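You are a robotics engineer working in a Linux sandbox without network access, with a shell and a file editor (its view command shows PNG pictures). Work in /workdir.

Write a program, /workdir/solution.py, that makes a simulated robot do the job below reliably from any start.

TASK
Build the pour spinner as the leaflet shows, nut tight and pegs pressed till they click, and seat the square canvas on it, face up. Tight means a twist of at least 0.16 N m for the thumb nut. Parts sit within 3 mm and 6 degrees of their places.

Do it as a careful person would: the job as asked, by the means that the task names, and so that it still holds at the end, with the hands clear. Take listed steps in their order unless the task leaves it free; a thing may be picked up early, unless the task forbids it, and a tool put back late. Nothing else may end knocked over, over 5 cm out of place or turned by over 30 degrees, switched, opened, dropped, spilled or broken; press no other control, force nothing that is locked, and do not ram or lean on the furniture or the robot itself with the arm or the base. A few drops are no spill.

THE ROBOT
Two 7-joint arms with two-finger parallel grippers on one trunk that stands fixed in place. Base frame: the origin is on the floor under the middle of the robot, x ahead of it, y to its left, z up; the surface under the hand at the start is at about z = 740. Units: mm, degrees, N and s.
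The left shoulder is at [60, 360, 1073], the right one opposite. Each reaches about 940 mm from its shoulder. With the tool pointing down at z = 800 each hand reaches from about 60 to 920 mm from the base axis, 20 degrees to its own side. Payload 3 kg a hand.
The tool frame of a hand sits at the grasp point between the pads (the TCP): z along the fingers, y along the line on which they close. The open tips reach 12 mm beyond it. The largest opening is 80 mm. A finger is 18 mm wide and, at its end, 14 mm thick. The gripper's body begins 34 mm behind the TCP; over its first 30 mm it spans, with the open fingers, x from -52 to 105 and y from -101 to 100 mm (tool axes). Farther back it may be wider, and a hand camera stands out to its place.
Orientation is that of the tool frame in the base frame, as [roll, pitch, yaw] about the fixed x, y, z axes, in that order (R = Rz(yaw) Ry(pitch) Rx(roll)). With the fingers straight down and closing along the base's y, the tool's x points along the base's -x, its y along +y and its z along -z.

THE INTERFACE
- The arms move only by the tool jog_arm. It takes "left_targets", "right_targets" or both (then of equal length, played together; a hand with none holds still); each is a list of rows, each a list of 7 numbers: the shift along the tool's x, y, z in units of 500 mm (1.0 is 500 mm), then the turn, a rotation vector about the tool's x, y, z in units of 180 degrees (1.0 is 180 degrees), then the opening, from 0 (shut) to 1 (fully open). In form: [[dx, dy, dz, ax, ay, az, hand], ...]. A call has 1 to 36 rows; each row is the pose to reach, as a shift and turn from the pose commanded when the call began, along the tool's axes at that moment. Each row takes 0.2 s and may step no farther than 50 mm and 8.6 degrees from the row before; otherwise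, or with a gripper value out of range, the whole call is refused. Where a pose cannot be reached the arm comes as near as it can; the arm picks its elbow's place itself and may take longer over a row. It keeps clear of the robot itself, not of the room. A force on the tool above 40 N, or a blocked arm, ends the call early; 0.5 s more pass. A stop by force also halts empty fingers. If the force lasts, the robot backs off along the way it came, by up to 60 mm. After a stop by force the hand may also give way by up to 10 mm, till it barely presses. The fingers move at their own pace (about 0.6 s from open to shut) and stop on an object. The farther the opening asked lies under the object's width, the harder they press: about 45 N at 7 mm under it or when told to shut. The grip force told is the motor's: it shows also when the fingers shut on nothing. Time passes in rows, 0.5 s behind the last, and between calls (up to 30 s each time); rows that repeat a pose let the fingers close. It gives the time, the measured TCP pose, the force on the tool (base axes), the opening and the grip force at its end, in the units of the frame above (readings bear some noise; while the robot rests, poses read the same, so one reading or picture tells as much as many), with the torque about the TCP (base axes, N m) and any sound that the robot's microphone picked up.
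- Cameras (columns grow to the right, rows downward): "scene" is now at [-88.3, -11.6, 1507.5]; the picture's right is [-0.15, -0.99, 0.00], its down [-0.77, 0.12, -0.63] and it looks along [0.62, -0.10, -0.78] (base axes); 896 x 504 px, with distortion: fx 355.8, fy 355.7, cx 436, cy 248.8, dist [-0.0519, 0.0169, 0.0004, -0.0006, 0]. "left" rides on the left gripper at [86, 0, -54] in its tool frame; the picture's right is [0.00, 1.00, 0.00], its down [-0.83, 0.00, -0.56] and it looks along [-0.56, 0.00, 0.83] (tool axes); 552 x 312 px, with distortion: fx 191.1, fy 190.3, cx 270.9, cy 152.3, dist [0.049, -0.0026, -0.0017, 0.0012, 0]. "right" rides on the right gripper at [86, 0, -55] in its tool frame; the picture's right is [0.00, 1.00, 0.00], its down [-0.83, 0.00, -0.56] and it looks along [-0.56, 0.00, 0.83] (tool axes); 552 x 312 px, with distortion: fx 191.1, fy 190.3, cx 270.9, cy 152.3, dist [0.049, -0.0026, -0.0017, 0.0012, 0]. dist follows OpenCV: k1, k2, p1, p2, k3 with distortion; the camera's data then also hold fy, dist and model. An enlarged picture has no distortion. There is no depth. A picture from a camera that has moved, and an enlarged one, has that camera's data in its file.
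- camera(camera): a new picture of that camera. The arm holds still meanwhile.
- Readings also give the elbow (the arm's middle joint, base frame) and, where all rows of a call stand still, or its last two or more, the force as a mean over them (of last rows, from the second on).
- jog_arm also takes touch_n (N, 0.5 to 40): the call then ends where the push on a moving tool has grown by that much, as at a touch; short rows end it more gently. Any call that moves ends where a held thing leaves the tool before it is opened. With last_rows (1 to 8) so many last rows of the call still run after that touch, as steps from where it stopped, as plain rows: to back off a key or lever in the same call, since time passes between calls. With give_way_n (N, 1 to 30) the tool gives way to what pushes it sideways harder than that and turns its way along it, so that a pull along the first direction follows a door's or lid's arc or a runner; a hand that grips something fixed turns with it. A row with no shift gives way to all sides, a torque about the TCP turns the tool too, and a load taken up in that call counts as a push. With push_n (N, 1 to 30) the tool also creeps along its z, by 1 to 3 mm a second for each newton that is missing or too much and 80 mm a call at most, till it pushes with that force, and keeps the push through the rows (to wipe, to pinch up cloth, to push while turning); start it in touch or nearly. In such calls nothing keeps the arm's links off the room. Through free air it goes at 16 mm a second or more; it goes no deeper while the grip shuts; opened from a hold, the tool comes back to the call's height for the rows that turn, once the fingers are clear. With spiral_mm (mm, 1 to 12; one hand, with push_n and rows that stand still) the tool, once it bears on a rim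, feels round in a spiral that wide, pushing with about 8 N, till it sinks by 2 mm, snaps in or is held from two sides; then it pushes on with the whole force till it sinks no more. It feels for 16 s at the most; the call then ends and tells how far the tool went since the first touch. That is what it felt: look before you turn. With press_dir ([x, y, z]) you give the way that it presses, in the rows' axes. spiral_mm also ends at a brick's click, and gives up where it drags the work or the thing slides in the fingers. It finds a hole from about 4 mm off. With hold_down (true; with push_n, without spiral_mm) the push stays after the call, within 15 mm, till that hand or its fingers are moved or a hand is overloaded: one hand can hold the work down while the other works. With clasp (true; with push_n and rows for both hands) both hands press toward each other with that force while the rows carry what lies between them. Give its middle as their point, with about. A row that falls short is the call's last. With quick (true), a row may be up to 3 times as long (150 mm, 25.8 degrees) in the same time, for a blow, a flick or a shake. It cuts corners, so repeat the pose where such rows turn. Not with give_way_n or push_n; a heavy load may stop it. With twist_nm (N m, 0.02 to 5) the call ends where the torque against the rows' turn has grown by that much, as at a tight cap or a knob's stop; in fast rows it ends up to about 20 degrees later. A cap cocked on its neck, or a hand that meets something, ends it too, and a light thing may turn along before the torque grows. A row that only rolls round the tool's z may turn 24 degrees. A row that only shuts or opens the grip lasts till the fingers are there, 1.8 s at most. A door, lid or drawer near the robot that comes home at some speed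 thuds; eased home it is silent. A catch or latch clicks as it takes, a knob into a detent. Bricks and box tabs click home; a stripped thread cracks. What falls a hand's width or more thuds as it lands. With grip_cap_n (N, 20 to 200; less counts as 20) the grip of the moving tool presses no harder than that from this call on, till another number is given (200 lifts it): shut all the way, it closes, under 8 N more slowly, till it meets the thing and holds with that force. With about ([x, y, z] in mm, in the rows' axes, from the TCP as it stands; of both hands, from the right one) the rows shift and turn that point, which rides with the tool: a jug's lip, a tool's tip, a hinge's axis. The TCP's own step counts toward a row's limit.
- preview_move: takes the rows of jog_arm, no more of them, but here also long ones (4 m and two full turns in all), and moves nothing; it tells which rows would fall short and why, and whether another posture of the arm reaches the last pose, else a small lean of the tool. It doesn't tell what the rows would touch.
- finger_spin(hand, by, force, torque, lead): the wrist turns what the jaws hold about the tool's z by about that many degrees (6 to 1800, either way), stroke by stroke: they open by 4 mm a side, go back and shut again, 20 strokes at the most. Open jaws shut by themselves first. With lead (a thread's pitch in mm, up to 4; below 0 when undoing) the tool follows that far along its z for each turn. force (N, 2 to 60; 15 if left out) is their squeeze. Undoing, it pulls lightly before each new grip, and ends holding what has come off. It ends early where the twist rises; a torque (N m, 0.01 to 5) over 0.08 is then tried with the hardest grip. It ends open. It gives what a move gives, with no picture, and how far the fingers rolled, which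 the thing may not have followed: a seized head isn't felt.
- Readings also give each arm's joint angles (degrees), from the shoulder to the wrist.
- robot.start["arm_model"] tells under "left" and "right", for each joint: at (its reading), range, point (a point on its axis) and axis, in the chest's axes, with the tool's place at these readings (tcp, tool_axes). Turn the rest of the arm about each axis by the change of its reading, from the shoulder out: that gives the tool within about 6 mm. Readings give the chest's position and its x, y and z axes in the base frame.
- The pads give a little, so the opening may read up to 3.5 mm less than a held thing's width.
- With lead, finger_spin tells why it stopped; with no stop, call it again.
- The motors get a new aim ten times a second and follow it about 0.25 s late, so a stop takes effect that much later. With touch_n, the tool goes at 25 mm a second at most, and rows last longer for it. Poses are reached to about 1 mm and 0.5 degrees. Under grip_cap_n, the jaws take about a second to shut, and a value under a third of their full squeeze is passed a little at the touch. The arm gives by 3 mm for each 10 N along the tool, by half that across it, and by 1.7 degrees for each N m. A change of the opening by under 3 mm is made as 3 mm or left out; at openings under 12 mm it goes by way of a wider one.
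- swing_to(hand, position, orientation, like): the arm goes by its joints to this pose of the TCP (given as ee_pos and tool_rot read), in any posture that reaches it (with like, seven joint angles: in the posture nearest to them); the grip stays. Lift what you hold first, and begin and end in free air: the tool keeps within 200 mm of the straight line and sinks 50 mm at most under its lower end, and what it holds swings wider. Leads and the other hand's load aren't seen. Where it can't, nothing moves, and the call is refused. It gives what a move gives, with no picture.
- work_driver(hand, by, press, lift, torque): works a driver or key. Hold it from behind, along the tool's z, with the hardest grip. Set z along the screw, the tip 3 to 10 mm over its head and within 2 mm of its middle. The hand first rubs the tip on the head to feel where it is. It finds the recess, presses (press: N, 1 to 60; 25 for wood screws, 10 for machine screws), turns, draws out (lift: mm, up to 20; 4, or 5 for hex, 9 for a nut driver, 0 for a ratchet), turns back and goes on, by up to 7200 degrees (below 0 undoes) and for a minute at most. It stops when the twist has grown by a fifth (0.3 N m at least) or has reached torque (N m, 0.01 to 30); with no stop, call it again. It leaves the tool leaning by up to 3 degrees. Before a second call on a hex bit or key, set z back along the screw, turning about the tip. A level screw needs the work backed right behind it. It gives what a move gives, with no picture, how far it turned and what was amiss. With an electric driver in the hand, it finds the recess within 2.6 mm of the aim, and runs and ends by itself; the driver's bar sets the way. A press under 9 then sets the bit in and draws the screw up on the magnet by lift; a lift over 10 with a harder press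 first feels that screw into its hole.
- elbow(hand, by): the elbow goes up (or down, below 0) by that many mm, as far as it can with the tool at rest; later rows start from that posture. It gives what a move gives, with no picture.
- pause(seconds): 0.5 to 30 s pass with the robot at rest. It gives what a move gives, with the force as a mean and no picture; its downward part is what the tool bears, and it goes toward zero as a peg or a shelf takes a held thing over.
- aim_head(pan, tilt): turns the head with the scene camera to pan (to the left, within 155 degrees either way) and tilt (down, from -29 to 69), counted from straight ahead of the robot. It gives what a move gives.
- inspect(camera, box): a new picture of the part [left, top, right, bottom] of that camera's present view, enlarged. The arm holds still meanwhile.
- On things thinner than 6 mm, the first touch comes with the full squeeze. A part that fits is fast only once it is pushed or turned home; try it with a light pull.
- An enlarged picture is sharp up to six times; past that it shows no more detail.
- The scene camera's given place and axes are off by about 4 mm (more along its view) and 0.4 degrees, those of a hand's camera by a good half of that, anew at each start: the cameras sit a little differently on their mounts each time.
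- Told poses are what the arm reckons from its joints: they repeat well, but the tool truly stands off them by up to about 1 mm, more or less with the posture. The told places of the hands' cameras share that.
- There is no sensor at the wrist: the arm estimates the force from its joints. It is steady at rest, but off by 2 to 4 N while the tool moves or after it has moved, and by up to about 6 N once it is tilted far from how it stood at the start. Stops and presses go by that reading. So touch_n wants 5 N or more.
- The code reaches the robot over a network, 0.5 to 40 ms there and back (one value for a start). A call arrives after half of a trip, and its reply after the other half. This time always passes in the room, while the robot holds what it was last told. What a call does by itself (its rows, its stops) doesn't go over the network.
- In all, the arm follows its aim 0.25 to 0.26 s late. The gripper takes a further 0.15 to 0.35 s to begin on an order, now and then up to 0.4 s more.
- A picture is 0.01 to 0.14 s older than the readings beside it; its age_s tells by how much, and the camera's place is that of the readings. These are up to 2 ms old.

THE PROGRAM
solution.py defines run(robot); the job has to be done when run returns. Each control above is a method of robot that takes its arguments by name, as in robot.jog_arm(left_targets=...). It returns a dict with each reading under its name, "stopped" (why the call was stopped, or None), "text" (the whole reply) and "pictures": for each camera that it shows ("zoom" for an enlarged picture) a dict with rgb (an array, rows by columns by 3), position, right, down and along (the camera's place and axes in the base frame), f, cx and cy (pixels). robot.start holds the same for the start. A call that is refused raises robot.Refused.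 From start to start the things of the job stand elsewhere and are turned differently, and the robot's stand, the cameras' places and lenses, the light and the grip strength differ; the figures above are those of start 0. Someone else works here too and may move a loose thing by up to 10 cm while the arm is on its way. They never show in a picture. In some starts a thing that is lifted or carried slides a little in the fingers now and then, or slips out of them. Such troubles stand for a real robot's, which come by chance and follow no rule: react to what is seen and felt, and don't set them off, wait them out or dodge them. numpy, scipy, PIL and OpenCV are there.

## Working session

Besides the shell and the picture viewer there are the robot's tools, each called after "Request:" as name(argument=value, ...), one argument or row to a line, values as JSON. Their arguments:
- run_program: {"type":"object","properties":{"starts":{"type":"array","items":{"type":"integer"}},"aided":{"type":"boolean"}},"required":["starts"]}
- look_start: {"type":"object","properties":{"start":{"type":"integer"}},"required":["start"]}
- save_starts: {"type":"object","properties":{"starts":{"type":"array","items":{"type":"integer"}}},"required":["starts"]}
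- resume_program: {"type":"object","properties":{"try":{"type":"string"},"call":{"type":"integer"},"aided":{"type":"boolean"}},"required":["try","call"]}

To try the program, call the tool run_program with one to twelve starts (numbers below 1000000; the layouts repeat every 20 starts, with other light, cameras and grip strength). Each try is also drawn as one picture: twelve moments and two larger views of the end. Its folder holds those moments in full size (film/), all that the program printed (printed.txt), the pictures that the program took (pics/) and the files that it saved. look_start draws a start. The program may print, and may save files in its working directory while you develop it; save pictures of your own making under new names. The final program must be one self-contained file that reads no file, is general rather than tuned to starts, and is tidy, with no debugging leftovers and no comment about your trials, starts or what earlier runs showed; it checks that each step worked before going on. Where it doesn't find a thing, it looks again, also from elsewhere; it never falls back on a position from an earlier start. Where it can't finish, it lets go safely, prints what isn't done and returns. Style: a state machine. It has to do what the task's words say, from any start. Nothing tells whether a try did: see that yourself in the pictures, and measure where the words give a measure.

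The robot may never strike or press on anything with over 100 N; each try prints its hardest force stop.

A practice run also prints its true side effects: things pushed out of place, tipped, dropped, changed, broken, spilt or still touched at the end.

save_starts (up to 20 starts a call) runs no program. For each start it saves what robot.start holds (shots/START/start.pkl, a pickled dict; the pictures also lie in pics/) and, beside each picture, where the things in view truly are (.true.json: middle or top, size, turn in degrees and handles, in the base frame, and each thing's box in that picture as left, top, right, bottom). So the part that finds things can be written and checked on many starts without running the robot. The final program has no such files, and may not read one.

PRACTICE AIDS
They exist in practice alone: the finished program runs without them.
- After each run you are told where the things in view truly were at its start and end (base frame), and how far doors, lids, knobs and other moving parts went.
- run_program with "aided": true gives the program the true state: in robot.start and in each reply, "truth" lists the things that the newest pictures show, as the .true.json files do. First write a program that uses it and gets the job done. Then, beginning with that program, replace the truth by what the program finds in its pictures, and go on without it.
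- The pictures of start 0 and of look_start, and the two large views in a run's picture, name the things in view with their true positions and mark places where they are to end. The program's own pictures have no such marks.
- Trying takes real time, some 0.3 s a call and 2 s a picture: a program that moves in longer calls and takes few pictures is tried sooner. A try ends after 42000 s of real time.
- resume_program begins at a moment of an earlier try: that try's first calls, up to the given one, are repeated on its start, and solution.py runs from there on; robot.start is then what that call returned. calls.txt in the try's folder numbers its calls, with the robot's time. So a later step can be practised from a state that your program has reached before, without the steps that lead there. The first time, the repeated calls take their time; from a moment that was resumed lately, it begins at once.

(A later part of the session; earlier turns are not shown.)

Request:
run_program(
  starts=[10,11,17,19,18,30,31,32,33,34,35,36],
  aided=true,
)

```text
start 10: the program ran to its end; ended at 1101 s after 574 calls; force stops 0; side effects: none; picture: runs/030_start10/film.png
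truly, at the start (base frame, mm): thrust ring middle [476.0, 211.0, 746.0], turned 91.0 degrees; slotted hub middle [472.0, -135.0, 754.0], turned 108.0 degrees; blue spinner arm middle [646.0, 87.0, 753.0], turned 1.0 degrees; orange spinner arm middle [615.0, 189.0, 753.0], turned 164.0 degrees; square canvas middle [597.0, -287.0, 783.0], turned -99.0 degrees; thumb nut middle [412.0, 28.0, 747.0], turned 131.0 degrees; canvas peg middle [474.0, -1.0, 752.0], turned 176.0 degrees; canvas peg middle [715.0, 0.0, 752.0], turned -63.0 degrees; canvas peg middle [511.0, 78.0, 752.0], turned 89.0 degrees; canvas peg middle [737.0, -152.0, 752.0], turned 109.0 degrees; long whisk middle [635.0, 283.0, 841.0], turned -90.0 degrees; red-tipped battery middle [635.0, 335.0, 771.0], turned -90.0 degrees; whisk holder middle [635.0, 330.0, 814.0], turned -90.0 degrees; green mixing beaker middle [510.0, 370.0, 779.0], turned -90.0 degrees; red-tipped battery middle [635.0, 380.0, 771.0], turned -90.0 degrees; battery cap middle [510.0, 285.0, 752.0], turned -90.0 degrees
truly, at the end (base frame, mm): slotted hub middle [610.0, -39.0, 790.0], turned 135.0 degrees; blue spinner arm middle [610.0, -40.0, 805.0], turned -45.0 degrees; orange spinner arm middle [609.0, -40.0, 805.0], turned -135.0 degrees; square canvas middle [609.0, -40.0, 837.0], turned -90.0 degrees; thumb nut middle [610.0, -40.0, 817.0], turned -109.0 degrees; canvas peg middle [672.0, -102.0, 823.0], turned 144.0 degrees; canvas peg middle [547.0, 22.0, 823.0], turned 153.0 degrees; canvas peg middle [547.0, -102.0, 823.0], turned 49.0 degrees; canvas peg middle [671.0, 22.0, 823.0], turned 43.0 degrees; green mixing beaker middle [510.0, 370.0, 779.0], turned -90.0 degrees; mixer stand base middle [595.0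, 524.0, 764.0], turned -90.0 degrees; mixer arm middle [485.0, 684.0, 750.0], turned -90.0 degrees; long whisk middle [635.0, 283.0, 841.0], turned -90.0 degrees; battery cap middle [510.0, 285.0, 752.0], turned -90.0 degrees; red-tipped battery middle [635.0, 380.0, 771.0], turned -90.0 degrees; red-tipped battery middle [635.0, 335.0, 771.0], turned -90.0 degrees
[63] offer hub: the part slipped out of the fingers
[205] grasp orange arm: the part slipped out of the fingers
[381] offer peg: the part slipped out of the fingers
steps done 10 cpu 160

start 11: the program ran to its end; ended at 896 s after 445 calls; force stops 0; side effects: none; picture: runs/030_start11/film.png
truly, at the start (base frame, mm): thrust ring middle [314.0, 48.0, 746.0], turned 63.0 degrees; slotted hub middle [442.0, -27.0, 754.0], turned -71.0 degrees; blue spinner arm middle [644.0, 113.0, 753.0], turned 152.0 degrees; orange spinner arm middle [682.0, 229.0, 753.0], turned -180.0 degrees; square canvas middle [616.0, -299.0, 783.0], turned -81.0 degrees; thumb nut middle [686.0, -187.0, 747.0], turned 38.0 degrees; canvas peg middle [548.0, -142.0, 752.0], turned -82.0 degrees; canvas peg middle [432.0, 98.0, 752.0], turned 77.0 degrees; canvas peg middle [365.0, -149.0, 752.0], turned 158.0 degrees; canvas peg middle [479.0, -174.0, 752.0], turned 63.0 degrees; canvas rest middle [616.0, -299.0, 757.0], turned -81.0 degrees; long whisk middle [635.0, 283.0, 841.0], turned -90.0 degrees; battery cap middle [510.0, 285.0, 752.0], turned -90.0 degrees; green mixing beaker middle [510.0, 370.0, 779.0], turned -90.0 degrees; whisk holder middle [635.0, 330.0, 814.0], turned -90.0 degrees; red-tipped battery middle [635.0, 335.0, 771.0], turned -90.0 degrees
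truly, at the end (base frame, mm): thrust ring middle [610.0, -41.0, 770.0], turned 93.0 degrees; slotted hub middle [610.0, -40.0, 790.0], turned -45.0 degrees; blue spinner arm middle [610.0, -39.0, 805.0], turned -45.0 degrees; orange spinner arm middle [798.0, 262.0, 753.0], turned 164.0 degrees; square canvas middle [615.0, -299.0, 783.0], turned -81.0 degrees; thumb nut middle [402.0, 0.0, 747.0], turned 34.0 degrees; canvas peg middle [330.0, 108.0, 754.0], turned -86.0 degrees; canvas peg middle [432.0, 98.0, 752.0], turned 77.0 degrees; canvas peg middle [365.0, -149.0, 752.0], turned 158.0 degrees; canvas peg middle [383.0, 187.0, 752.0], turned -7.0 degrees; green mixing beaker middle [510.0, 370.0, 779.0], turned -90.0 degrees; mixer stand base middle [595.0, 525.0, 764.0], turned -90.0 degrees; mixer arm middle [485.0, 684.0, 750.0], turned -90.0 degrees; long whisk middle [635.0, 283.0, 841.0], turned -90.0 degrees; battery cap middle [510.0, 285.0, 752.0], turned -90.0 degrees; red-tipped battery middle [635.0, 380.0, 771.0], turned -90.0 degrees
Not fitted: orange arm, nut, peg, peg, peg, peg, canvas. Last trouble: the hand cannot get at a orange arm.
steps done 3 cpu 176

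start 17: the program ran to its end; ended at 2391 s after 734 calls; force stops 0; side effects: none; picture: runs/030_start17/film.png
truly, at the start (base frame, mm): thrust ring middle [399.0, 107.0, 746.0], turned -52.0 degrees; slotted hub middle [487.0, -195.0, 754.0], turned -102.0 degrees; blue spinner arm middle [745.0, -26.0, 753.0], turned 89.0 degrees; orange spinner arm middle [649.0, 140.0, 753.0], turned 10.0 degrees; square canvas middle [634.0, -283.0, 783.0], turned -88.0 degrees; thumb nut middle [464.0, -39.0, 747.0], turned 29.0 degrees; canvas peg middle [428.0, 213.0, 752.0], turned -70.0 degrees; canvas peg middle [582.0, 75.0, 752.0], turned 117.0 degrees; canvas peg middle [454.0, 111.0, 752.0], turned 85.0 degrees; canvas peg middle [320.0, -206.0, 752.0], turned -168.0 degrees; long whisk middle [635.0, 283.0, 841.0], turned -90.0 degrees; red-tipped battery middle [635.0, 335.0, 771.0], turned -90.0 degrees; canvas rest middle [634.0, -283.0, 757.0], turned -88.0 degrees; whisk holder middle [635.0, 330.0, 814.0], turned -90.0 degrees; battery cap middle [510.0, 285.0, 752.0], turned -90.0 degrees; green mixing beaker middle [510.0, 370.0, 779.0], turned -90.0 degrees
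truly, at the end (base frame, mm): thrust ring middle [610.0, -40.0, 770.0], turned -22.0 degrees; slotted hub middle [610.0, -40.0, 791.0], turned -45.0 degrees; blue spinner arm middle [750.0, -114.0, 753.0], turned 92.0 degrees; orange spinner arm middle [649.0, 140.0, 753.0], turned 10.0 degrees; square canvas middle [634.0, -283.0, 783.0], turned -88.0 degrees; thumb nut middle [464.0, -39.0, 747.0], turned 29.0 degrees; canvas peg middle [428.0, 213.0, 752.0], turned -70.0 degrees; canvas peg middle [582.0, 75.0, 752.0], turned 117.0 degrees; canvas peg middle [454.0, 111.0, 752.0], turned 85.0 degrees; canvas peg middle [320.0, -206.0, 752.0], turned -168.0 degrees; green mixing beaker middle [510.0, 370.0, 779.0], turned -90.0 degrees; mixer stand base middle [595.0, 524.0, 764.0], turned -90.0 degrees; mixer arm middle [485.0, 684.0, 750.0], turned -90.0 degrees; long whisk middle [635.0, 283.0, 841.0], turned -90.0 degrees; battery cap middle [510.0, 285.0, 752.0], turned -90.0 degrees; red-tipped battery middle [635.0, 380.0, 771.0], turned -90.0 degrees
Not fitted: blue arm, orange arm, nut, peg, peg, peg, peg, canvas. Last trouble: None.
steps done 2 cpu 1000

start 19: the program ran to its end; ended at 2426 s after 1365 calls; force stops 0; side effects: none; picture: runs/030_start19/film.png
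truly, at the start (base frame, mm): thrust ring middle [383.0, -166.0, 746.0], turned -128.0 degrees; slotted hub middle [546.0, -129.0, 754.0], turned -9.0 degrees; blue spinner arm middle [682.0, 45.0, 753.0], turned -5.0 degrees; orange spinner arm middle [683.0, 136.0, 753.0], turned -165.0 degrees; square canvas middle [618.0, -289.0, 783.0], turned -81.0 degrees; thumb nut middle [444.0, -165.0, 747.0], turned -86.0 degrees; canvas peg middle [480.0, 48.0, 752.0], turned 178.0 degrees; canvas peg middle [487.0, 112.0, 752.0], turned -6.0 degrees; canvas peg middle [502.0, -60.0, 752.0], turned 77.0 degrees; canvas peg middle [398.0, -230.0, 752.0], turned -167.0 degrees; long whisk middle [685.0, 233.0, 841.0], turned -90.0 degrees; battery cap middle [560.0, 235.0, 752.0], turned -90.0 degrees; green mixing beaker middle [560.0, 320.0, 779.0], turned -90.0 degrees; canvas rest middle [618.0, -289.0, 757.0], turned -81.0 degrees; red-tipped battery middle [685.0, 285.0, 771.0], turned -90.0 degrees; whisk holder middle [685.0, 280.0, 814.0], turned -90.0 degrees
truly, at the end (base frame, mm): thrust ring middle [660.0, -90.0, 770.0], turned -59.0 degrees; slotted hub middle [660.0, -90.0, 790.0], turned -43.0 degrees; blue spinner arm middle [660.0, -90.0, 805.0], turned -43.0 degrees; orange spinner arm middle [659.0, -90.0, 805.0], turned 47.0 degrees; square canvas middle [660.0, -89.0, 837.0], turned -88.0 degrees; thumb nut middle [660.0, -90.0, 817.0], turned 31.0 degrees; canvas peg middle [599.0, -154.0, 823.0], turned 58.0 degrees; canvas peg middle [595.0, -30.0, 823.0], turned -45.0 degrees; canvas peg middle [724.0, -150.0, 823.0], turned 67.0 degrees; canvas peg middle [719.0, -26.0, 823.0], turned -158.0 degrees; mixer arm middle [535.0, 634.0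, 750.0], turned -90.0 degrees; green mixing beaker middle [560.0, 320.0, 779.0], turned -90.0 degrees; mixer stand base middle [645.0, 474.0, 764.0], turned -90.0 degrees; canvas rest middle [618.0, -288.0, 757.0], turned -81.0 degrees
[165] grasp peg: the part slipped out of the fingers
[242] grasp peg: the part slipped out of the fingers
[435] grasp peg: the part slipped out of the fingers
steps done 10 cpu 243

start 18: the program ran to its end; ended at 998 s after 489 calls; force stops 0; side effects: none; picture: runs/030_start18/film.png
truly, at the start (base frame, mm): thrust ring middle [450.0, -18.0, 746.0], turned -153.0 degrees; slotted hub middle [438.0, 138.0, 754.0], turned -158.0 degrees; blue spinner arm middle [422.0, 218.0, 753.0], turned 6.0 degrees; orange spinner arm middle [720.0, 175.0, 753.0], turned 76.0 degrees; square canvas middle [625.0, -279.0, 783.0], turned -65.0 degrees; thumb nut middle [440.0, -83.0, 747.0], turned 180.0 degrees; canvas peg middle [566.0, 209.0, 752.0], turned -91.0 degrees; canvas peg middle [716.0, 6.0, 752.0], turned 95.0 degrees; canvas peg middle [455.0, 44.0, 752.0], turned 3.0 degrees; canvas peg middle [444.0, -319.0, 752.0], turned -170.0 degrees; long whisk middle [635.0, 283.0, 841.0], turned -90.0 degrees; canvas rest middle [625.0, -279.0, 757.0], turned -65.0 degrees; battery cap middle [510.0, 285.0, 752.0], turned -90.0 degrees; green mixing beaker middle [510.0, 370.0, 779.0], turned -90.0 degrees; whisk holder middle [635.0, 330.0, 814.0], turned -90.0 degrees; red-tipped battery middle [635.0, 335.0, 771.0], turned -90.0 degrees
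truly, at the end (base frame, mm): thrust ring middle [610.0, -40.0, 770.0], turned -151.0 degrees; slotted hub middle [610.0, -39.0, 790.0], turned -135.0 degrees; blue spinner arm middle [611.0, -40.0, 805.0], turned -45.0 degrees; orange spinner arm middle [610.0, -39.0, 805.0], turned 45.0 degrees; square canvas middle [610.0, -40.0, 837.0], turned -90.0 degrees; thumb nut middle [610.0, -40.0, 817.0], turned -90.0 degrees; canvas peg middle [548.0, -101.0, 823.0], turned 101.0 degrees; canvas peg middle [672.0, 22.0, 823.0], turned 34.0 degrees; canvas peg middle [549.0, 22.0, 823.0], turned 141.0 degrees; canvas peg middle [673.0, -102.0, 823.0], turned 166.0 degrees; green mixing beaker middle [510.0, 370.0, 779.0], turned -90.0 degrees; mixer stand base middle [595.0, 524.0, 764.0], turned -90.0 degrees; mixer arm middle [485.0, 684.0, 750.0], turned -90.0 degrees; long whisk middle [635.0, 283.0, 841.0], turned -90.0 degrees; battery cap middle [510.0, 285.0, 752.0], turned -90.0 degrees; red-tipped battery middle [635.0, 380.0, 771.0], turned -90.0 degrees
[299] set_down peg: the part slipped out of the fingers
[365] set_down peg: the part slipped out of the fingers
steps done 10 cpu 119

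start 30: the program ran to its end; ended at 933 s after 487 calls; force stops 0; side effects: none; picture: runs/030_start30/film.png
truly, at the start (base frame, mm): thrust ring middle [476.0, 211.0, 746.0], turned 91.0 degrees; slotted hub middle [472.0, -135.0, 754.0], turned 108.0 degrees; blue spinner arm middle [646.0, 87.0, 753.0], turned 1.0 degrees; orange spinner arm middle [615.0, 189.0, 753.0], turned 164.0 degrees; square canvas middle [597.0, -287.0, 783.0], turned -99.0 degrees; thumb nut middle [412.0, 28.0, 747.0], turned 131.0 degrees; canvas peg middle [474.0, -1.0, 752.0], turned 176.0 degrees; canvas peg middle [715.0, 0.0, 752.0], turned -63.0 degrees; canvas peg middle [511.0, 78.0, 752.0], turned 89.0 degrees; canvas peg middle [737.0, -152.0, 752.0], turned 109.0 degrees; long whisk middle [635.0, 283.0, 841.0], turned -90.0 degrees; red-tipped battery middle [635.0, 335.0, 771.0], turned -90.0 degrees; canvas rest middle [597.0, -287.0, 757.0], turned -99.0 degrees; whisk holder middle [635.0, 330.0, 814.0], turned -90.0 degrees; battery cap middle [510.0, 285.0, 752.0], turned -90.0 degrees; green mixing beaker middle [510.0, 370.0, 779.0], turned -90.0 degrees
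truly, at the end (base frame, mm): thrust ring middle [610.0, -40.0, 770.0], turned 121.0 degrees; slotted hub middle [610.0, -39.0, 790.0], turned 45.0 degrees; blue spinner arm middle [610.0, -40.0, 805.0], turned -45.0 degrees; orange spinner arm middle [610.0, -40.0, 805.0], turned 45.0 degrees; square canvas middle [610.0, -40.0, 837.0], turned -90.0 degrees; thumb nut middle [610.0, -40.0, 817.0], turned -110.0 degrees; canvas peg middle [672.0, -102.0, 823.0], turned 101.0 degrees; canvas peg middle [549.0, 23.0, 823.0], turned 119.0 degrees; canvas peg middle [548.0, -102.0, 823.0], turned 56.0 degrees; canvas peg middle [672.0, 23.0, 823.0], turned 43.0 degrees; green mixing beaker middle [510.0, 370.0, 779.0], turned -90.0 degrees; mixer stand base middle [595.0, 524.0, 764.0], turned -90.0 degrees; mixer arm middle [485.0, 684.0, 750.0], turned -90.0 degrees; long whisk middle [635.0, 283.0, 841.0], turned -90.0 degrees; battery cap middle [510.0, 285.0, 752.0], turned -90.0 degrees; red-tipped battery middle [635.0, 380.0, 771.0], turned -90.0 degrees
[351] offer peg: the part slipped out of the fingers
[399] offer peg: the part slipped out of the fingers
steps done 10 cpu 79

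start 31: the program ran to its end; ended at 1000 s after 536 calls; force stops 0; side effects: none; picture: runs/030_start31/film.png
truly, at the start (base frame, mm): thrust ring middle [314.0, 48.0, 746.0], turned 63.0 degrees; slotted hub middle [442.0, -27.0, 754.0], turned -71.0 degrees; blue spinner arm middle [644.0, 113.0, 753.0], turned 152.0 degrees; orange spinner arm middle [682.0, 229.0, 753.0], turned -180.0 degrees; square canvas middle [616.0, -299.0, 783.0], turned -81.0 degrees; thumb nut middle [686.0, -187.0, 747.0], turned 38.0 degrees; canvas peg middle [548.0, -142.0, 752.0], turned -82.0 degrees; canvas peg middle [432.0, 98.0, 752.0], turned 77.0 degrees; canvas peg middle [365.0, -149.0, 752.0], turned 158.0 degrees; canvas peg middle [479.0, -174.0, 752.0], turned 63.0 degrees; long whisk middle [635.0, 283.0, 841.0], turned -90.0 degrees; canvas rest middle [616.0, -299.0, 757.0], turned -81.0 degrees; battery cap middle [510.0, 285.0, 752.0], turned -90.0 degrees; red-tipped battery middle [635.0, 335.0, 771.0], turned -90.0 degrees; whisk holder middle [635.0, 330.0, 814.0], turned -90.0 degrees; green mixing beaker middle [510.0, 370.0, 779.0], turned -90.0 degrees
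truly, at the end (base frame, mm): slotted hub middle [610.0, -39.0, 790.0], turned -45.0 degrees; blue spinner arm middle [610.0, -39.0, 805.0], turned -45.0 degrees; orange spinner arm middle [609.0, -39.0, 805.0], turned -135.0 degrees; square canvas middle [609.0, -39.0, 837.0], turned -90.0 degrees; thumb nut middle [610.0, -40.0, 817.0], turned 129.0 degrees; canvas peg middle [671.0, 23.0, 823.0], turned -161.0 degrees; canvas peg middle [547.0, 22.0, 823.0], turned 116.0 degrees; canvas peg middle [548.0, -102.0, 823.0], turned -149.0 degrees; canvas peg middle [672.0, -101.0, 823.0], turned 113.0 degrees; green mixing beaker middle [510.0, 370.0, 779.0], turned -90.0 degrees; mixer stand base middle [595.0, 525.0, 764.0], turned -90.0 degrees; mixer arm middle [485.0, 684.0, 750.0], turned -90.0 degrees; long whisk middle [635.0, 283.0, 841.0], turned -90.0 degrees; battery cap middle [510.0, 285.0, 752.0], turned -90.0 degrees; red-tipped battery middle [635.0, 380.0, 771.0], turned -90.0 degrees; red-tipped battery middle [635.0, 335.0, 771.0], turned -90.0 degrees
steps done 10 cpu 71

start 32: the program ran to its end; ended at 915 s after 496 calls; force stops 0; side effects: none; picture: runs/030_start32/film.png
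truly, at the start (base frame, mm): thrust ring middle [456.0, -307.0, 746.0], turned -151.0 degrees; slotted hub middle [538.0, -257.0, 754.0], turned -143.0 degrees; blue spinner arm middle [404.0, -109.0, 753.0], turned 162.0 degrees; orange spinner arm middle [645.0, 63.0, 753.0], turned -11.0 degrees; square canvas middle [652.0, -410.0, 783.0], turned -96.0 degrees; thumb nut middle [697.0, -16.0, 747.0], turned -148.0 degrees; canvas peg middle [582.0, -5.0, 752.0], turned 52.0 degrees; canvas peg middle [431.0, 12.0, 752.0], turned -126.0 degrees; canvas peg middle [636.0, -269.0, 752.0], turned -92.0 degrees; canvas peg middle [411.0, -371.0, 752.0], turned 87.0 degrees; long whisk middle [685.0, 183.0, 841.0], turned -90.0 degrees; canvas rest middle [652.0, -410.0, 757.0], turned -96.0 degrees; spinner base middle [660.0, -140.0, 780.0], turned -90.0 degrees; whisk holder middle [685.0, 230.0, 814.0], turned -90.0 degrees; battery cap middle [560.0, 185.0, 752.0], turned -90.0 degrees; red-tipped battery middle [685.0, 235.0, 771.0], turned -90.0 degrees
truly, at the end (base frame, mm): thrust ring middle [660.0, -140.0, 770.0], turned -102.0 degrees; slotted hub middle [660.0, -139.0, 790.0], turned 135.0 degrees; blue spinner arm middle [660.0, -140.0, 805.0], turned 135.0 degrees; orange spinner arm middle [660.0, -140.0, 805.0], turned -136.0 degrees; square canvas middle [660.0, -140.0, 837.0], turned -91.0 degrees; thumb nut middle [660.0, -140.0, 817.0], turned -108.0 degrees; canvas peg middle [722.0, -202.0, 823.0], turned 170.0 degrees; canvas peg middle [599.0, -77.0, 823.0], turned -124.0 degrees; canvas peg middle [722.0, -78.0, 823.0], turned 48.0 degrees; mixer arm middle [535.0, 584.0, 750.0], turned -90.0 degrees; green mixing beaker middle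 [560.0, 270.0, 779.0], turned -90.0 degrees; mixer stand base middle [645.0, 425.0, 764.0], turned -90.0 degrees; canvas rest middle [652.0, -410.0, 757.0], turned -96.0 degrees
[170] offer peg: the part slipped out of the fingers
[317] offer peg: the part slipped out of the fingers
steps done 10 cpu 88

start 33: the program ran to its end; ended at 764 s after 396 calls; force stops 0; side effects: none; picture: runs/030_start33/film.png
truly, at the start (base frame, mm): thrust ring middle [378.0, -117.0, 746.0], turned 20.0 degrees; slotted hub middle [463.0, -31.0, 754.0], turned -21.0 degrees; blue spinner arm middle [656.0, 103.0, 753.0], turned -4.0 degrees; orange spinner arm middle [609.0, 183.0, 753.0], turned 171.0 degrees; square canvas middle [664.0, -285.0, 783.0], turned -80.0 degrees; thumb nut middle [443.0, 247.0, 747.0], turned 39.0 degrees; canvas peg middle [520.0, 70.0, 752.0], turned 170.0 degrees; canvas peg middle [408.0, 45.0, 752.0], turned -79.0 degrees; canvas peg middle [467.0, 133.0, 752.0], turned -81.0 degrees; canvas peg middle [497.0, -96.0, 752.0], turned -83.0 degrees; long whisk middle [635.0, 283.0, 841.0], turned -90.0 degrees; battery cap middle [510.0, 285.0, 752.0], turned -90.0 degrees; canvas rest middle [664.0, -285.0, 757.0], turned -80.0 degrees; green mixing beaker middle [510.0, 370.0, 779.0], turned -90.0 degrees; whisk holder middle [635.0, 330.0, 814.0], turned -90.0 degrees; red-tipped battery middle [635.0, 335.0, 771.0], turned -90.0 degrees
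truly, at the end (base frame, mm): thrust ring middle [610.0, -39.0, 770.0], turned 64.0 degrees; slotted hub middle [610.0, -39.0, 790.0], turned -45.0 degrees; blue spinner arm middle [610.0, -39.0, 805.0], turned -46.0 degrees; orange spinner arm middle [610.0, -40.0, 805.0], turned 45.0 degrees; square canvas middle [609.0, -39.0, 837.0], turned -90.0 degrees; thumb nut middle [610.0, -40.0, 817.0], turned 129.0 degrees; canvas peg middle [672.0, 22.0, 823.0], turned 66.0 degrees; canvas peg middle [549.0, 23.0, 823.0], turned -49.0 degrees; canvas peg middle [548.0, -101.0, 823.0], turned -72.0 degrees; canvas peg middle [671.0, -102.0, 823.0], turned 118.0 degrees; green mixing beaker middle [510.0, 370.0, 779.0], turned -90.0 degrees; mixer stand base middle [595.0, 524.0, 764.0], turned -90.0 degrees; mixer arm middle [485.0, 684.0, 750.0], turned -90.0 degrees; long whisk middle [635.0, 283.0, 841.0], turned -90.0 degrees; battery cap middle [510.0, 285.0, 752.0], turned -90.0 degrees; red-tipped battery middle [635.0, 380.0, 771.0], turned -90.0 degrees
[253] offer peg: the part slipped out of the fingers
steps done 10 cpu 62

start 34: the program ran to its end; ended at 730 s after 375 calls; force stops 0; side effects: none; picture: runs/030_start34/film.png
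truly, at the start (base frame, mm): thrust ring middle [431.0, 68.0, 746.0], turned 113.0 degrees; slotted hub middle [537.0, -253.0, 754.0], turned -11.0 degrees; blue spinner arm middle [526.0, -92.0, 753.0], turned -75.0 degrees; orange spinner arm middle [618.0, 53.0, 753.0], turned 5.0 degrees; square canvas middle [692.0, -290.0, 783.0], turned -90.0 degrees; thumb nut middle [544.0, -398.0, 747.0], turned -67.0 degrees; canvas peg middle [545.0, 149.0, 752.0], turned -165.0 degrees; canvas peg middle [769.0, -60.0, 752.0], turned 149.0 degrees; canvas peg middle [485.0, -373.0, 752.0], turned 31.0 degrees; canvas peg middle [473.0, -279.0, 752.0], turned -100.0 degrees; long whisk middle [685.0, 233.0, 841.0], turned -90.0 degrees; battery cap middle [560.0, 235.0, 752.0], turned -90.0 degrees; whisk holder middle [685.0, 280.0, 814.0], turned -90.0 degrees; red-tipped battery middle [685.0, 285.0, 771.0], turned -90.0 degrees; canvas rest middle [692.0, -290.0, 757.0], turned -90.0 degrees; green mixing beaker middle [560.0, 320.0, 779.0], turned -90.0 degrees
truly, at the end (base frame, mm): thrust ring middle [660.0, -90.0, 770.0], turned 144.0 degrees; slotted hub middle [660.0, -90.0, 790.0], turned 45.0 degrees; blue spinner arm middle [661.0, -91.0, 805.0], turned 135.0 degrees; orange spinner arm middle [660.0, -91.0, 805.0], turned 45.0 degrees; square canvas middle [661.0, -90.0, 837.0], turned -90.0 degrees; thumb nut middle [660.0, -90.0, 817.0], turned 53.0 degrees; canvas peg middle [598.0, -153.0, 823.0], turned 58.0 degrees; canvas peg middle [722.0, -29.0, 823.0], turned 38.0 degrees; canvas peg middle [723.0, -153.0, 823.0], turned 104.0 degrees; canvas peg middle [598.0, -29.0, 823.0], turned -45.0 degrees; mixer arm middle [535.0, 634.0, 750.0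], turned -90.0 degrees; green mixing beaker middle [560.0, 320.0, 779.0], turned -90.0 degrees; mixer stand base middle [645.0, 475.0, 764.0], turned -90.0 degrees
steps done 10 cpu 59

start 35: the program ran to its end; ended at 739 s after 384 calls; force stops 0; side effects: none; picture: runs/030_start35/film.png
truly, at the start (base frame, mm): thrust ring middle [406.0, 90.0, 746.0], turned -30.0 degrees; slotted hub middle [378.0, -213.0, 754.0], turned 142.0 degrees; blue spinner arm middle [625.0, 86.0, 753.0], turned -1.0 degrees; orange spinner arm middle [642.0, 209.0, 753.0], turned -8.0 degrees; square canvas middle [642.0, -299.0, 783.0], turned -98.0 degrees; thumb nut middle [462.0, -279.0, 747.0], turned 165.0 degrees; canvas peg middle [452.0, -8.0, 752.0], turned 18.0 degrees; canvas peg middle [551.0, 140.0, 752.0], turned -16.0 degrees; canvas peg middle [539.0, -163.0, 752.0], turned 129.0 degrees; canvas peg middle [485.0, -132.0, 752.0], turned 129.0 degrees; long whisk middle [635.0, 283.0, 841.0], turned -90.0 degrees; battery cap middle [510.0, 285.0, 752.0], turned -90.0 degrees; canvas rest middle [642.0, -299.0, 757.0], turned -98.0 degrees; green mixing beaker middle [510.0, 370.0, 779.0], turned -90.0 degrees; whisk holder middle [635.0, 330.0, 814.0], turned -90.0 degrees; red-tipped battery middle [635.0, 335.0, 771.0], turned -90.0 degrees
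truly, at the end (base frame, mm): thrust ring middle [610.0, -40.0, 770.0], turned 0.0 degrees; slotted hub middle [610.0, -39.0, 790.0], turned 135.0 degrees; blue spinner arm middle [610.0, -39.0, 805.0], turned -45.0 degrees; orange spinner arm middle [610.0, -39.0, 805.0], turned -135.0 degrees; square canvas middle [611.0, -39.0, 837.0], turned -90.0 degrees; thumb nut middle [610.0, -40.0, 817.0], turned -72.0 degrees; canvas peg middle [548.0, 23.0, 823.0], turned 131.0 degrees; canvas peg middle [672.0, 23.0, 823.0], turned -108.0 degrees; canvas peg middle [548.0, -101.0, 823.0], turned 22.0 degrees; canvas peg middle [672.0, -102.0, 823.0], turned 108.0 degrees; green mixing beaker middle [510.0, 370.0, 779.0], turned -90.0 degrees; mixer stand base middle [595.0, 525.0, 764.0], turned -90.0 degrees; mixer arm middle [485.0, 684.0, 750.0], turned -90.0 degrees; long whisk middle [635.0, 283.0, 841.0], turned -90.0 degrees; battery cap middle [510.0, 285.0, 752.0], turned -90.0 degrees; red-tipped battery middle [635.0, 380.0, 771.0], turned -90.0 degrees
steps done 10 cpu 57

start 36: the program ran to its end; ended at 916 s after 480 calls; force stops 0; side effects: none; picture: runs/030_start36/film.png
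truly, at the start (base frame, mm): thrust ring middle [530.0, 213.0, 746.0], turned -34.0 degrees; slotted hub middle [403.0, -209.0, 754.0], turned -175.0 degrees; blue spinner arm middle [595.0, 104.0, 753.0], turned -5.0 degrees; orange spinner arm middle [621.0, 159.0, 753.0], turned 2.0 degrees; square canvas middle [638.0, -299.0, 783.0], turned -98.0 degrees; thumb nut middle [524.0, -145.0, 747.0], turned 121.0 degrees; canvas peg middle [502.0, 14.0, 752.0], turned 138.0 degrees; canvas peg middle [607.0, 219.0, 752.0], turned 159.0 degrees; canvas peg middle [477.0, -62.0, 752.0], turned 150.0 degrees; canvas peg middle [420.0, -18.0, 752.0], turned -75.0 degrees; long whisk middle [635.0, 283.0, 841.0], turned -90.0 degrees; battery cap middle [510.0, 285.0, 752.0], turned -90.0 degrees; green mixing beaker middle [510.0, 370.0, 779.0], turned -90.0 degrees; red-tipped battery middle [635.0, 335.0, 771.0], turned -90.0 degrees; whisk holder middle [635.0, 330.0, 814.0], turned -90.0 degrees; canvas rest middle [638.0, -299.0, 757.0], turned -98.0 degrees
truly, at the end (base frame, mm): thrust ring middle [610.0, -40.0, 770.0], turned 33.0 degrees; slotted hub middle [609.0, -40.0, 790.0], turned 134.0 degrees; blue spinner arm middle [610.0, -40.0, 805.0], turned -45.0 degrees; orange spinner arm middle [610.0, -40.0, 805.0], turned -136.0 degrees; square canvas middle [610.0, -40.0, 837.0], turned -91.0 degrees; thumb nut middle [610.0, -40.0, 817.0], turned -155.0 degrees; canvas peg middle [548.0, 22.0, 823.0], turned 136.0 degrees; canvas peg middle [672.0, -102.0, 823.0], turned 116.0 degrees; canvas peg middle [672.0, 22.0, 823.0], turned 149.0 degrees; canvas peg middle [547.0, -101.0, 823.0], turned -134.0 degrees; green mixing beaker middle [510.0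, 370.0, 779.0], turned -90.0 degrees; mixer stand base middle [595.0, 524.0, 764.0], turned -90.0 degrees; mixer arm middle [485.0, 684.0, 750.0], turned -90.0 degrees; long whisk middle [635.0, 283.0, 841.0], turned -90.0 degrees; battery cap middle [510.0, 285.0, 752.0], turned -90.0 degrees; red-tipped battery middle [635.0, 380.0, 771.0], turned -90.0 degrees
steps done 10 cpu 85
```

```bash
cd /workdir && cat dev/lg.sh; sh dev/lg.sh 030_start11 180 446 170 | head -120
```

```text
#!/bin/bash
# lg.sh RUN A B [width]
awk -F'[][]' -v a=$2 -v b=$3 '$2>=a && $2<=b' /workdir/runs/$1*/dev.txt | sed -E 's/ +/ /g; s/([0-9]\.[0-9])[0-9] /\1 /g' | grep -v -E "^\[[0-9]+\] (find_parts [a-z ]+ $|choose|refine find_parts)" | cut -c1-${4:-130}
[186] refine identify nut s=0.2 at [ 643.4 -221.7 748. ] d=[-0.6 2.5 1.63] r=[-0.7 -5.4 -0. ]
[186] clumps [[683.0, -184.0, 755.0]]
[186] refine_any fit nut s=0.8 [ 686.4 -186.8 740.84] rv[-0.1 0.1 79.6]
[186] refine_any fit nut s=0.7 [ 686.4 -186.8 740.84] rv[-0.1 0. 79.6]
[186] == next_step nut 
[186] == approach nut [ 686.4 -186.8 740.84] rv[-0.1 0. 79.6]
[189] == grasp nut [ 686.4 -186.8 740.84] rv[-0.1 0. 79.6]
[193] == set_down nut 
[198] == next_step nut 
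[198] == approach peg [ 548.1 -158.4 753.4 ] rv[-75.1 65.4 75.1]
[203] find_parts peg 0.9 [ 547. -141. 753.] t90
[203] refine_any locate peg s=0.9 [ 549.3 -155.1 753.08] rv[-75.3 65.2 75.3]
[203] == grasp peg [ 549.3 -155.1 753.08] rv[-75.3 65.2 75.3]
[207] == set_down peg 
[212] == next_step peg 
[212] == approach peg [ 483.8 -163.6 753.4 ] rv[ 87.6 55.3 -87.6]
[218] find_parts peg 0.9 [ 479. -174. 753.] t90
[218] refine_any locate peg s=0.9 [ 485.7 -160.9 753.34] rv[ 88.7 54.3 -88.7]
[218] == grasp peg [ 485.7 -160.9 753.34] rv[ 88.7 54.3 -88.7]
[222] == set_down peg 
[227] == next_step peg 
[227] == approach blue arm [641.5 112.3 741.38] rv[ 0. -0. 152.4]
[230] refine_any locate blue arm s=0.8 [644.8 113.7 741.3 ] rv[ 0. -0. 152.1]
[230] == grasp blue arm [644.8 113.7 741.3 ] rv[ 0. -0. 152.1]
[234] == offer blue arm 
[238] refine_any measure_cross s=0.8 [610.2 -39.9 741.44] rv[ 0.1 -0.2 -0. ]
[238] refine_any measure_cross s=0.8 [610.1 -40.1 741.4 ] rv[ 0. -0. -0.]
[241] refine measure_grip blue arm s=0.8 at [609.4 -39.5 844.7] d=[-0.1 0.1 -0. ] r=[0. 0. 0.]
[241] measure_grip True [40.8 -0.2 14.3 ] rv[ -0. -180. 0.]
[241] == insert blue arm 
[243] home_in miss [-0.1 0.3 0.22]
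[244] lower_to 68.4 off [-0.5 0.59]
[247] lower_to 51.8 off [1.1 0.24]
[247] == let_go blue arm 
[250] == check blue arm 
[251] refine_any check blue arm s=0.9 [609.4 -39.5 792.71] rv[ 0. -0.1 -44.7]
[251] == next_step blue arm 
[251] == approach orange arm [678.5 229.2 741.39] rv[-0. 0. 0.6]
[256] refine_any locate orange arm s=0.8 [681.3 228.8 741.28] rv[-0. 0. 0.3]
[256] == approach orange arm [681.3 228.8 741.28] rv[-0. 0. 0.3]
[256] == examine orange arm 
[272] refine identify orange arm s=0.8 at [682. 228.6 738.8] d=[ 0.6 -0.2 -2.48] r=[ 0.3 0.1 -0. ]
[272] find_parts orange arm 0.7 [684. 228. 754.] t0
[272] refine identify orange arm s=0.8 at [682. 228.7 738.8] d=[-1.6 0.5 -2.54] r=[0.3 0.1 0.1]
[272] find_parts orange arm 0.8 [683. 230. 754.] t0
[272] refine identify orange arm s=0.8 at [682. 228.7 738.8] d=[-1.4 -0.9 -2.55] r=[ 0.3 0.1 -0.1]
[272] find_parts orange arm 0.8 [681. 228. 754.] t0
[272] refine identify orange arm s=0.8 at [682. 228.7 738.8] d=[ 1.1 0.3 -2.53] r=[ 0.3 0.1 -0.1]
[272] find_parts orange arm 0.7 [682. 227. 754.] t0
[272] refine identify orange arm s=0.8 at [682. 228.6 738.8] d=[ 0.0 1.6 -2.51] r=[0.3 0.1 0. ]
[272] clumps [[684.0, 229.0, 754.0]]
[272] refine_any fit orange arm s=0.8 [682. 228.6 738.8 ] rv[0.3 0.1 0.2]
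[272] refine_any fit orange arm s=0.8 [681.9 228.6 738.79] rv[0.3 0.1 0.2]
[272] cpu 15.4
[272] == next_step orange arm 
[272] == approach orange arm [682. 228.6 738.79] rv[0.3 0.1 0.2]
[272] == make_room orange arm 
[272] stroke right cost 4.2 tuck 0 [560.5 205.8 758.82] rv[-123.9 105. 26.3] to [615. 215. 759.]
[278] == examine orange arm 
[296] refine identify orange arm s=0.8 at [730.6 235.2 738.6] d=[ 0.0 -1.7 -0.24] r=[ 0.5 -0.1 -1.8]
[296] find_parts orange arm 0.8 [731. 234. 754.] t0
[296] refine identify orange arm s=0.8 at [730.5 235.2 738.6] d=[-0.4 0.7 -2.79] r=[0.8 0. 0.1]
[296] find_parts orange arm 0.8 [731. 236. 754.] t0
[296] refine identify orange arm s=0.8 at [730.5 235.2 738.6] d=[-0.5 -0.9 -2.75] r=[ 0.8 0. -0. ]
[296] find_parts orange arm 0.6 [745. 236. 754.] t0
[296] refine identify orange arm s=0.5 at [744.9 234.9 738.5] d=[-0.2 -0.9 -2.85] r=[ 1. 0. -0.]
[296] find_parts orange arm 0.7 [729. 235. 754.] t0
[296] refine identify orange arm s=0.8 at [730.5 235.2 738.6] d=[ 1.3 0.6 -2.75] r=[ 0.8 0. -0.1]
[296] clumps [[722.0, 235.0, 754.0]]
[296] refine_any fit orange arm s=0.8 [730.5 235.2 738.55] rv[ 0.8 0. -1.6]
[296] refine_any fit orange arm s=0.8 [730.5 235.2 738.55] rv[ 0.8 0. -1.6]
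[296] cpu 15.5
[296] == next_step orange arm 
[296] == approach orange arm [730.5 235.2 738.55] rv[ 0.8 0. -1.6]
[296] == make_room orange arm 
[296] stroke left cost 6.1 tuck 0 [609.2 212.3 758.82] rv[-123.9 105. 26.3] to [664. 221. 759.]
[300] == examine orange arm 
[313] refine identify orange arm s=0.8 at [779.7 239.5 738.6] d=[ 0.6 -4.0 0.09] r=[-1.1 0.1 -1.8]
[313] find_parts orange arm 0.8 [781. 241. 754.] t0
[313] refine identify orange arm s=0.8 at [779.7 239.5 738.6] d=[-1.3 -1.0 -2.71] r=[-0.3 0.1 -0. ]
[313] find_parts orange arm 0.8 [779. 240. 754.] t0
[313] refine identify orange arm s=0.8 at [779.7 239.5 738.6] d=[ 0.7 -0.9 -2.69] r=[-0.3 0.1 -0. ]
[313] find_parts orange arm 0.7 [779. 239. 754.] t0
[313] refine identify orange arm s=0.8 at [779.7 239.5 738.6] d=[ 0.6 0.2 -2.69] r=[-0.3 0.1 -0. ]
[313] find_parts orange arm 0.8 [779. 238. 754.] t0
[313] refine identify orange arm s=0.8 at [779.7 239.5 738.6] d=[ 0.3 1.5 -2.66] r=[-0.3 0.1 0. ]
[313] clumps [[746.0, 241.0, 754.0], [789.0, 275.0, 841.0]]
[313] refine_any fit orange arm s=0.7 [779.5 239.6 754.48] rv[ -5.3 -179.8 0.8]
[313] refine_any fit orange arm s=0.7 [779.5 239.6 754.48] rv[ -5.3 -179.8 0.7]
[313] refine_any fit orange arm s=0.8 [779.6 239.4 738.64] rv[-0.3 0.1 -3.4]
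[313] refine_any fit orange arm s=0.8 [779.6 239.5 738.64] rv[-0.3 0.1 -3.4]
[313] cpu 22.5
[313] == next_step orange arm 
[313] == approach orange arm [779.6 239.5 738.64] rv[-0.3 0.1 -3.4]
[313] == make_room orange arm 
[313] stroke left cost 6.8 tuck 0 [658.4 218.1 757.81] rv[-131. 111. 13.8] to [713. 227. 758.]
[317] == examine orange arm 
[333] refine identify orange arm s=0.1 at [828.7 247.6 738.1] d=[ 0.4 0.1 -0.52] r=[-4.6 -0.6 0.4]
[333] clumps [[752.0, 248.0, 754.0]]
[333] refine_any fit orange arm s=0.8 [783.0 244.2 738.29] rv[ 0.2 0.4 172.8]
[333] refine_any fit orange arm s=0.8 [783.0 244.2 738.29] rv[ 0.2 0.3 172.8]
[333] cpu 12.3
[333] == next_step orange arm 
[333] == approach orange arm [783.0 244.2 738.29] rv[ 0.2 0.3 172.8]
[333] == make_room orange arm 
[333] stroke left cost 7.9 tuck 0 [679.1 225.6 757.81] rv[-131. 111. 13.8] to [733. 235. 758.]
[337] == examine orange arm 
[353] refine identify orange arm s=0.2 at [830.6 253.5 739.7] d=[-1.3 1.2 1.39] r=[4.1 0.6 1.2]
[353] clumps [[754.0, 258.0, 754.0]]
[353] refine_any fit orange arm s=0.8 [788.8 250.7 738.06] rv[ 0.2 0.9 168.7]
[353] refine_any fit orange arm s=0.8 [788.9 250.7 738.06] rv[ 0.2 0.9 168.7]
[353] cpu 12.7
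[353] == next_step orange arm 
[353] == approach orange arm [788.9 250.7 738.06] rv[ 0.2 0.9 168.7]
[353] == make_room orange arm 
[353] stroke left cost 13.4 tuck 0 [702.8 235.2 757.81] rv[-131. 111. 13.8] to [757. 244. 758.]
[357] == examine orange arm 
[370] refine identify orange arm s=0.2 at [835.8 257.2 742.2] d=[-2.0 -1.8 4.15] r=[-6.7 -1.6 0.1]
[370] find_parts orange arm 0.8 [798. 259. 754.] t0
[370] refine identify orange arm s=0.8 at [798.1 260.9 737.9] d=[ 0.2 1.5 -3.4 ] r=[ 0.4 -0.1 -0. ]
```

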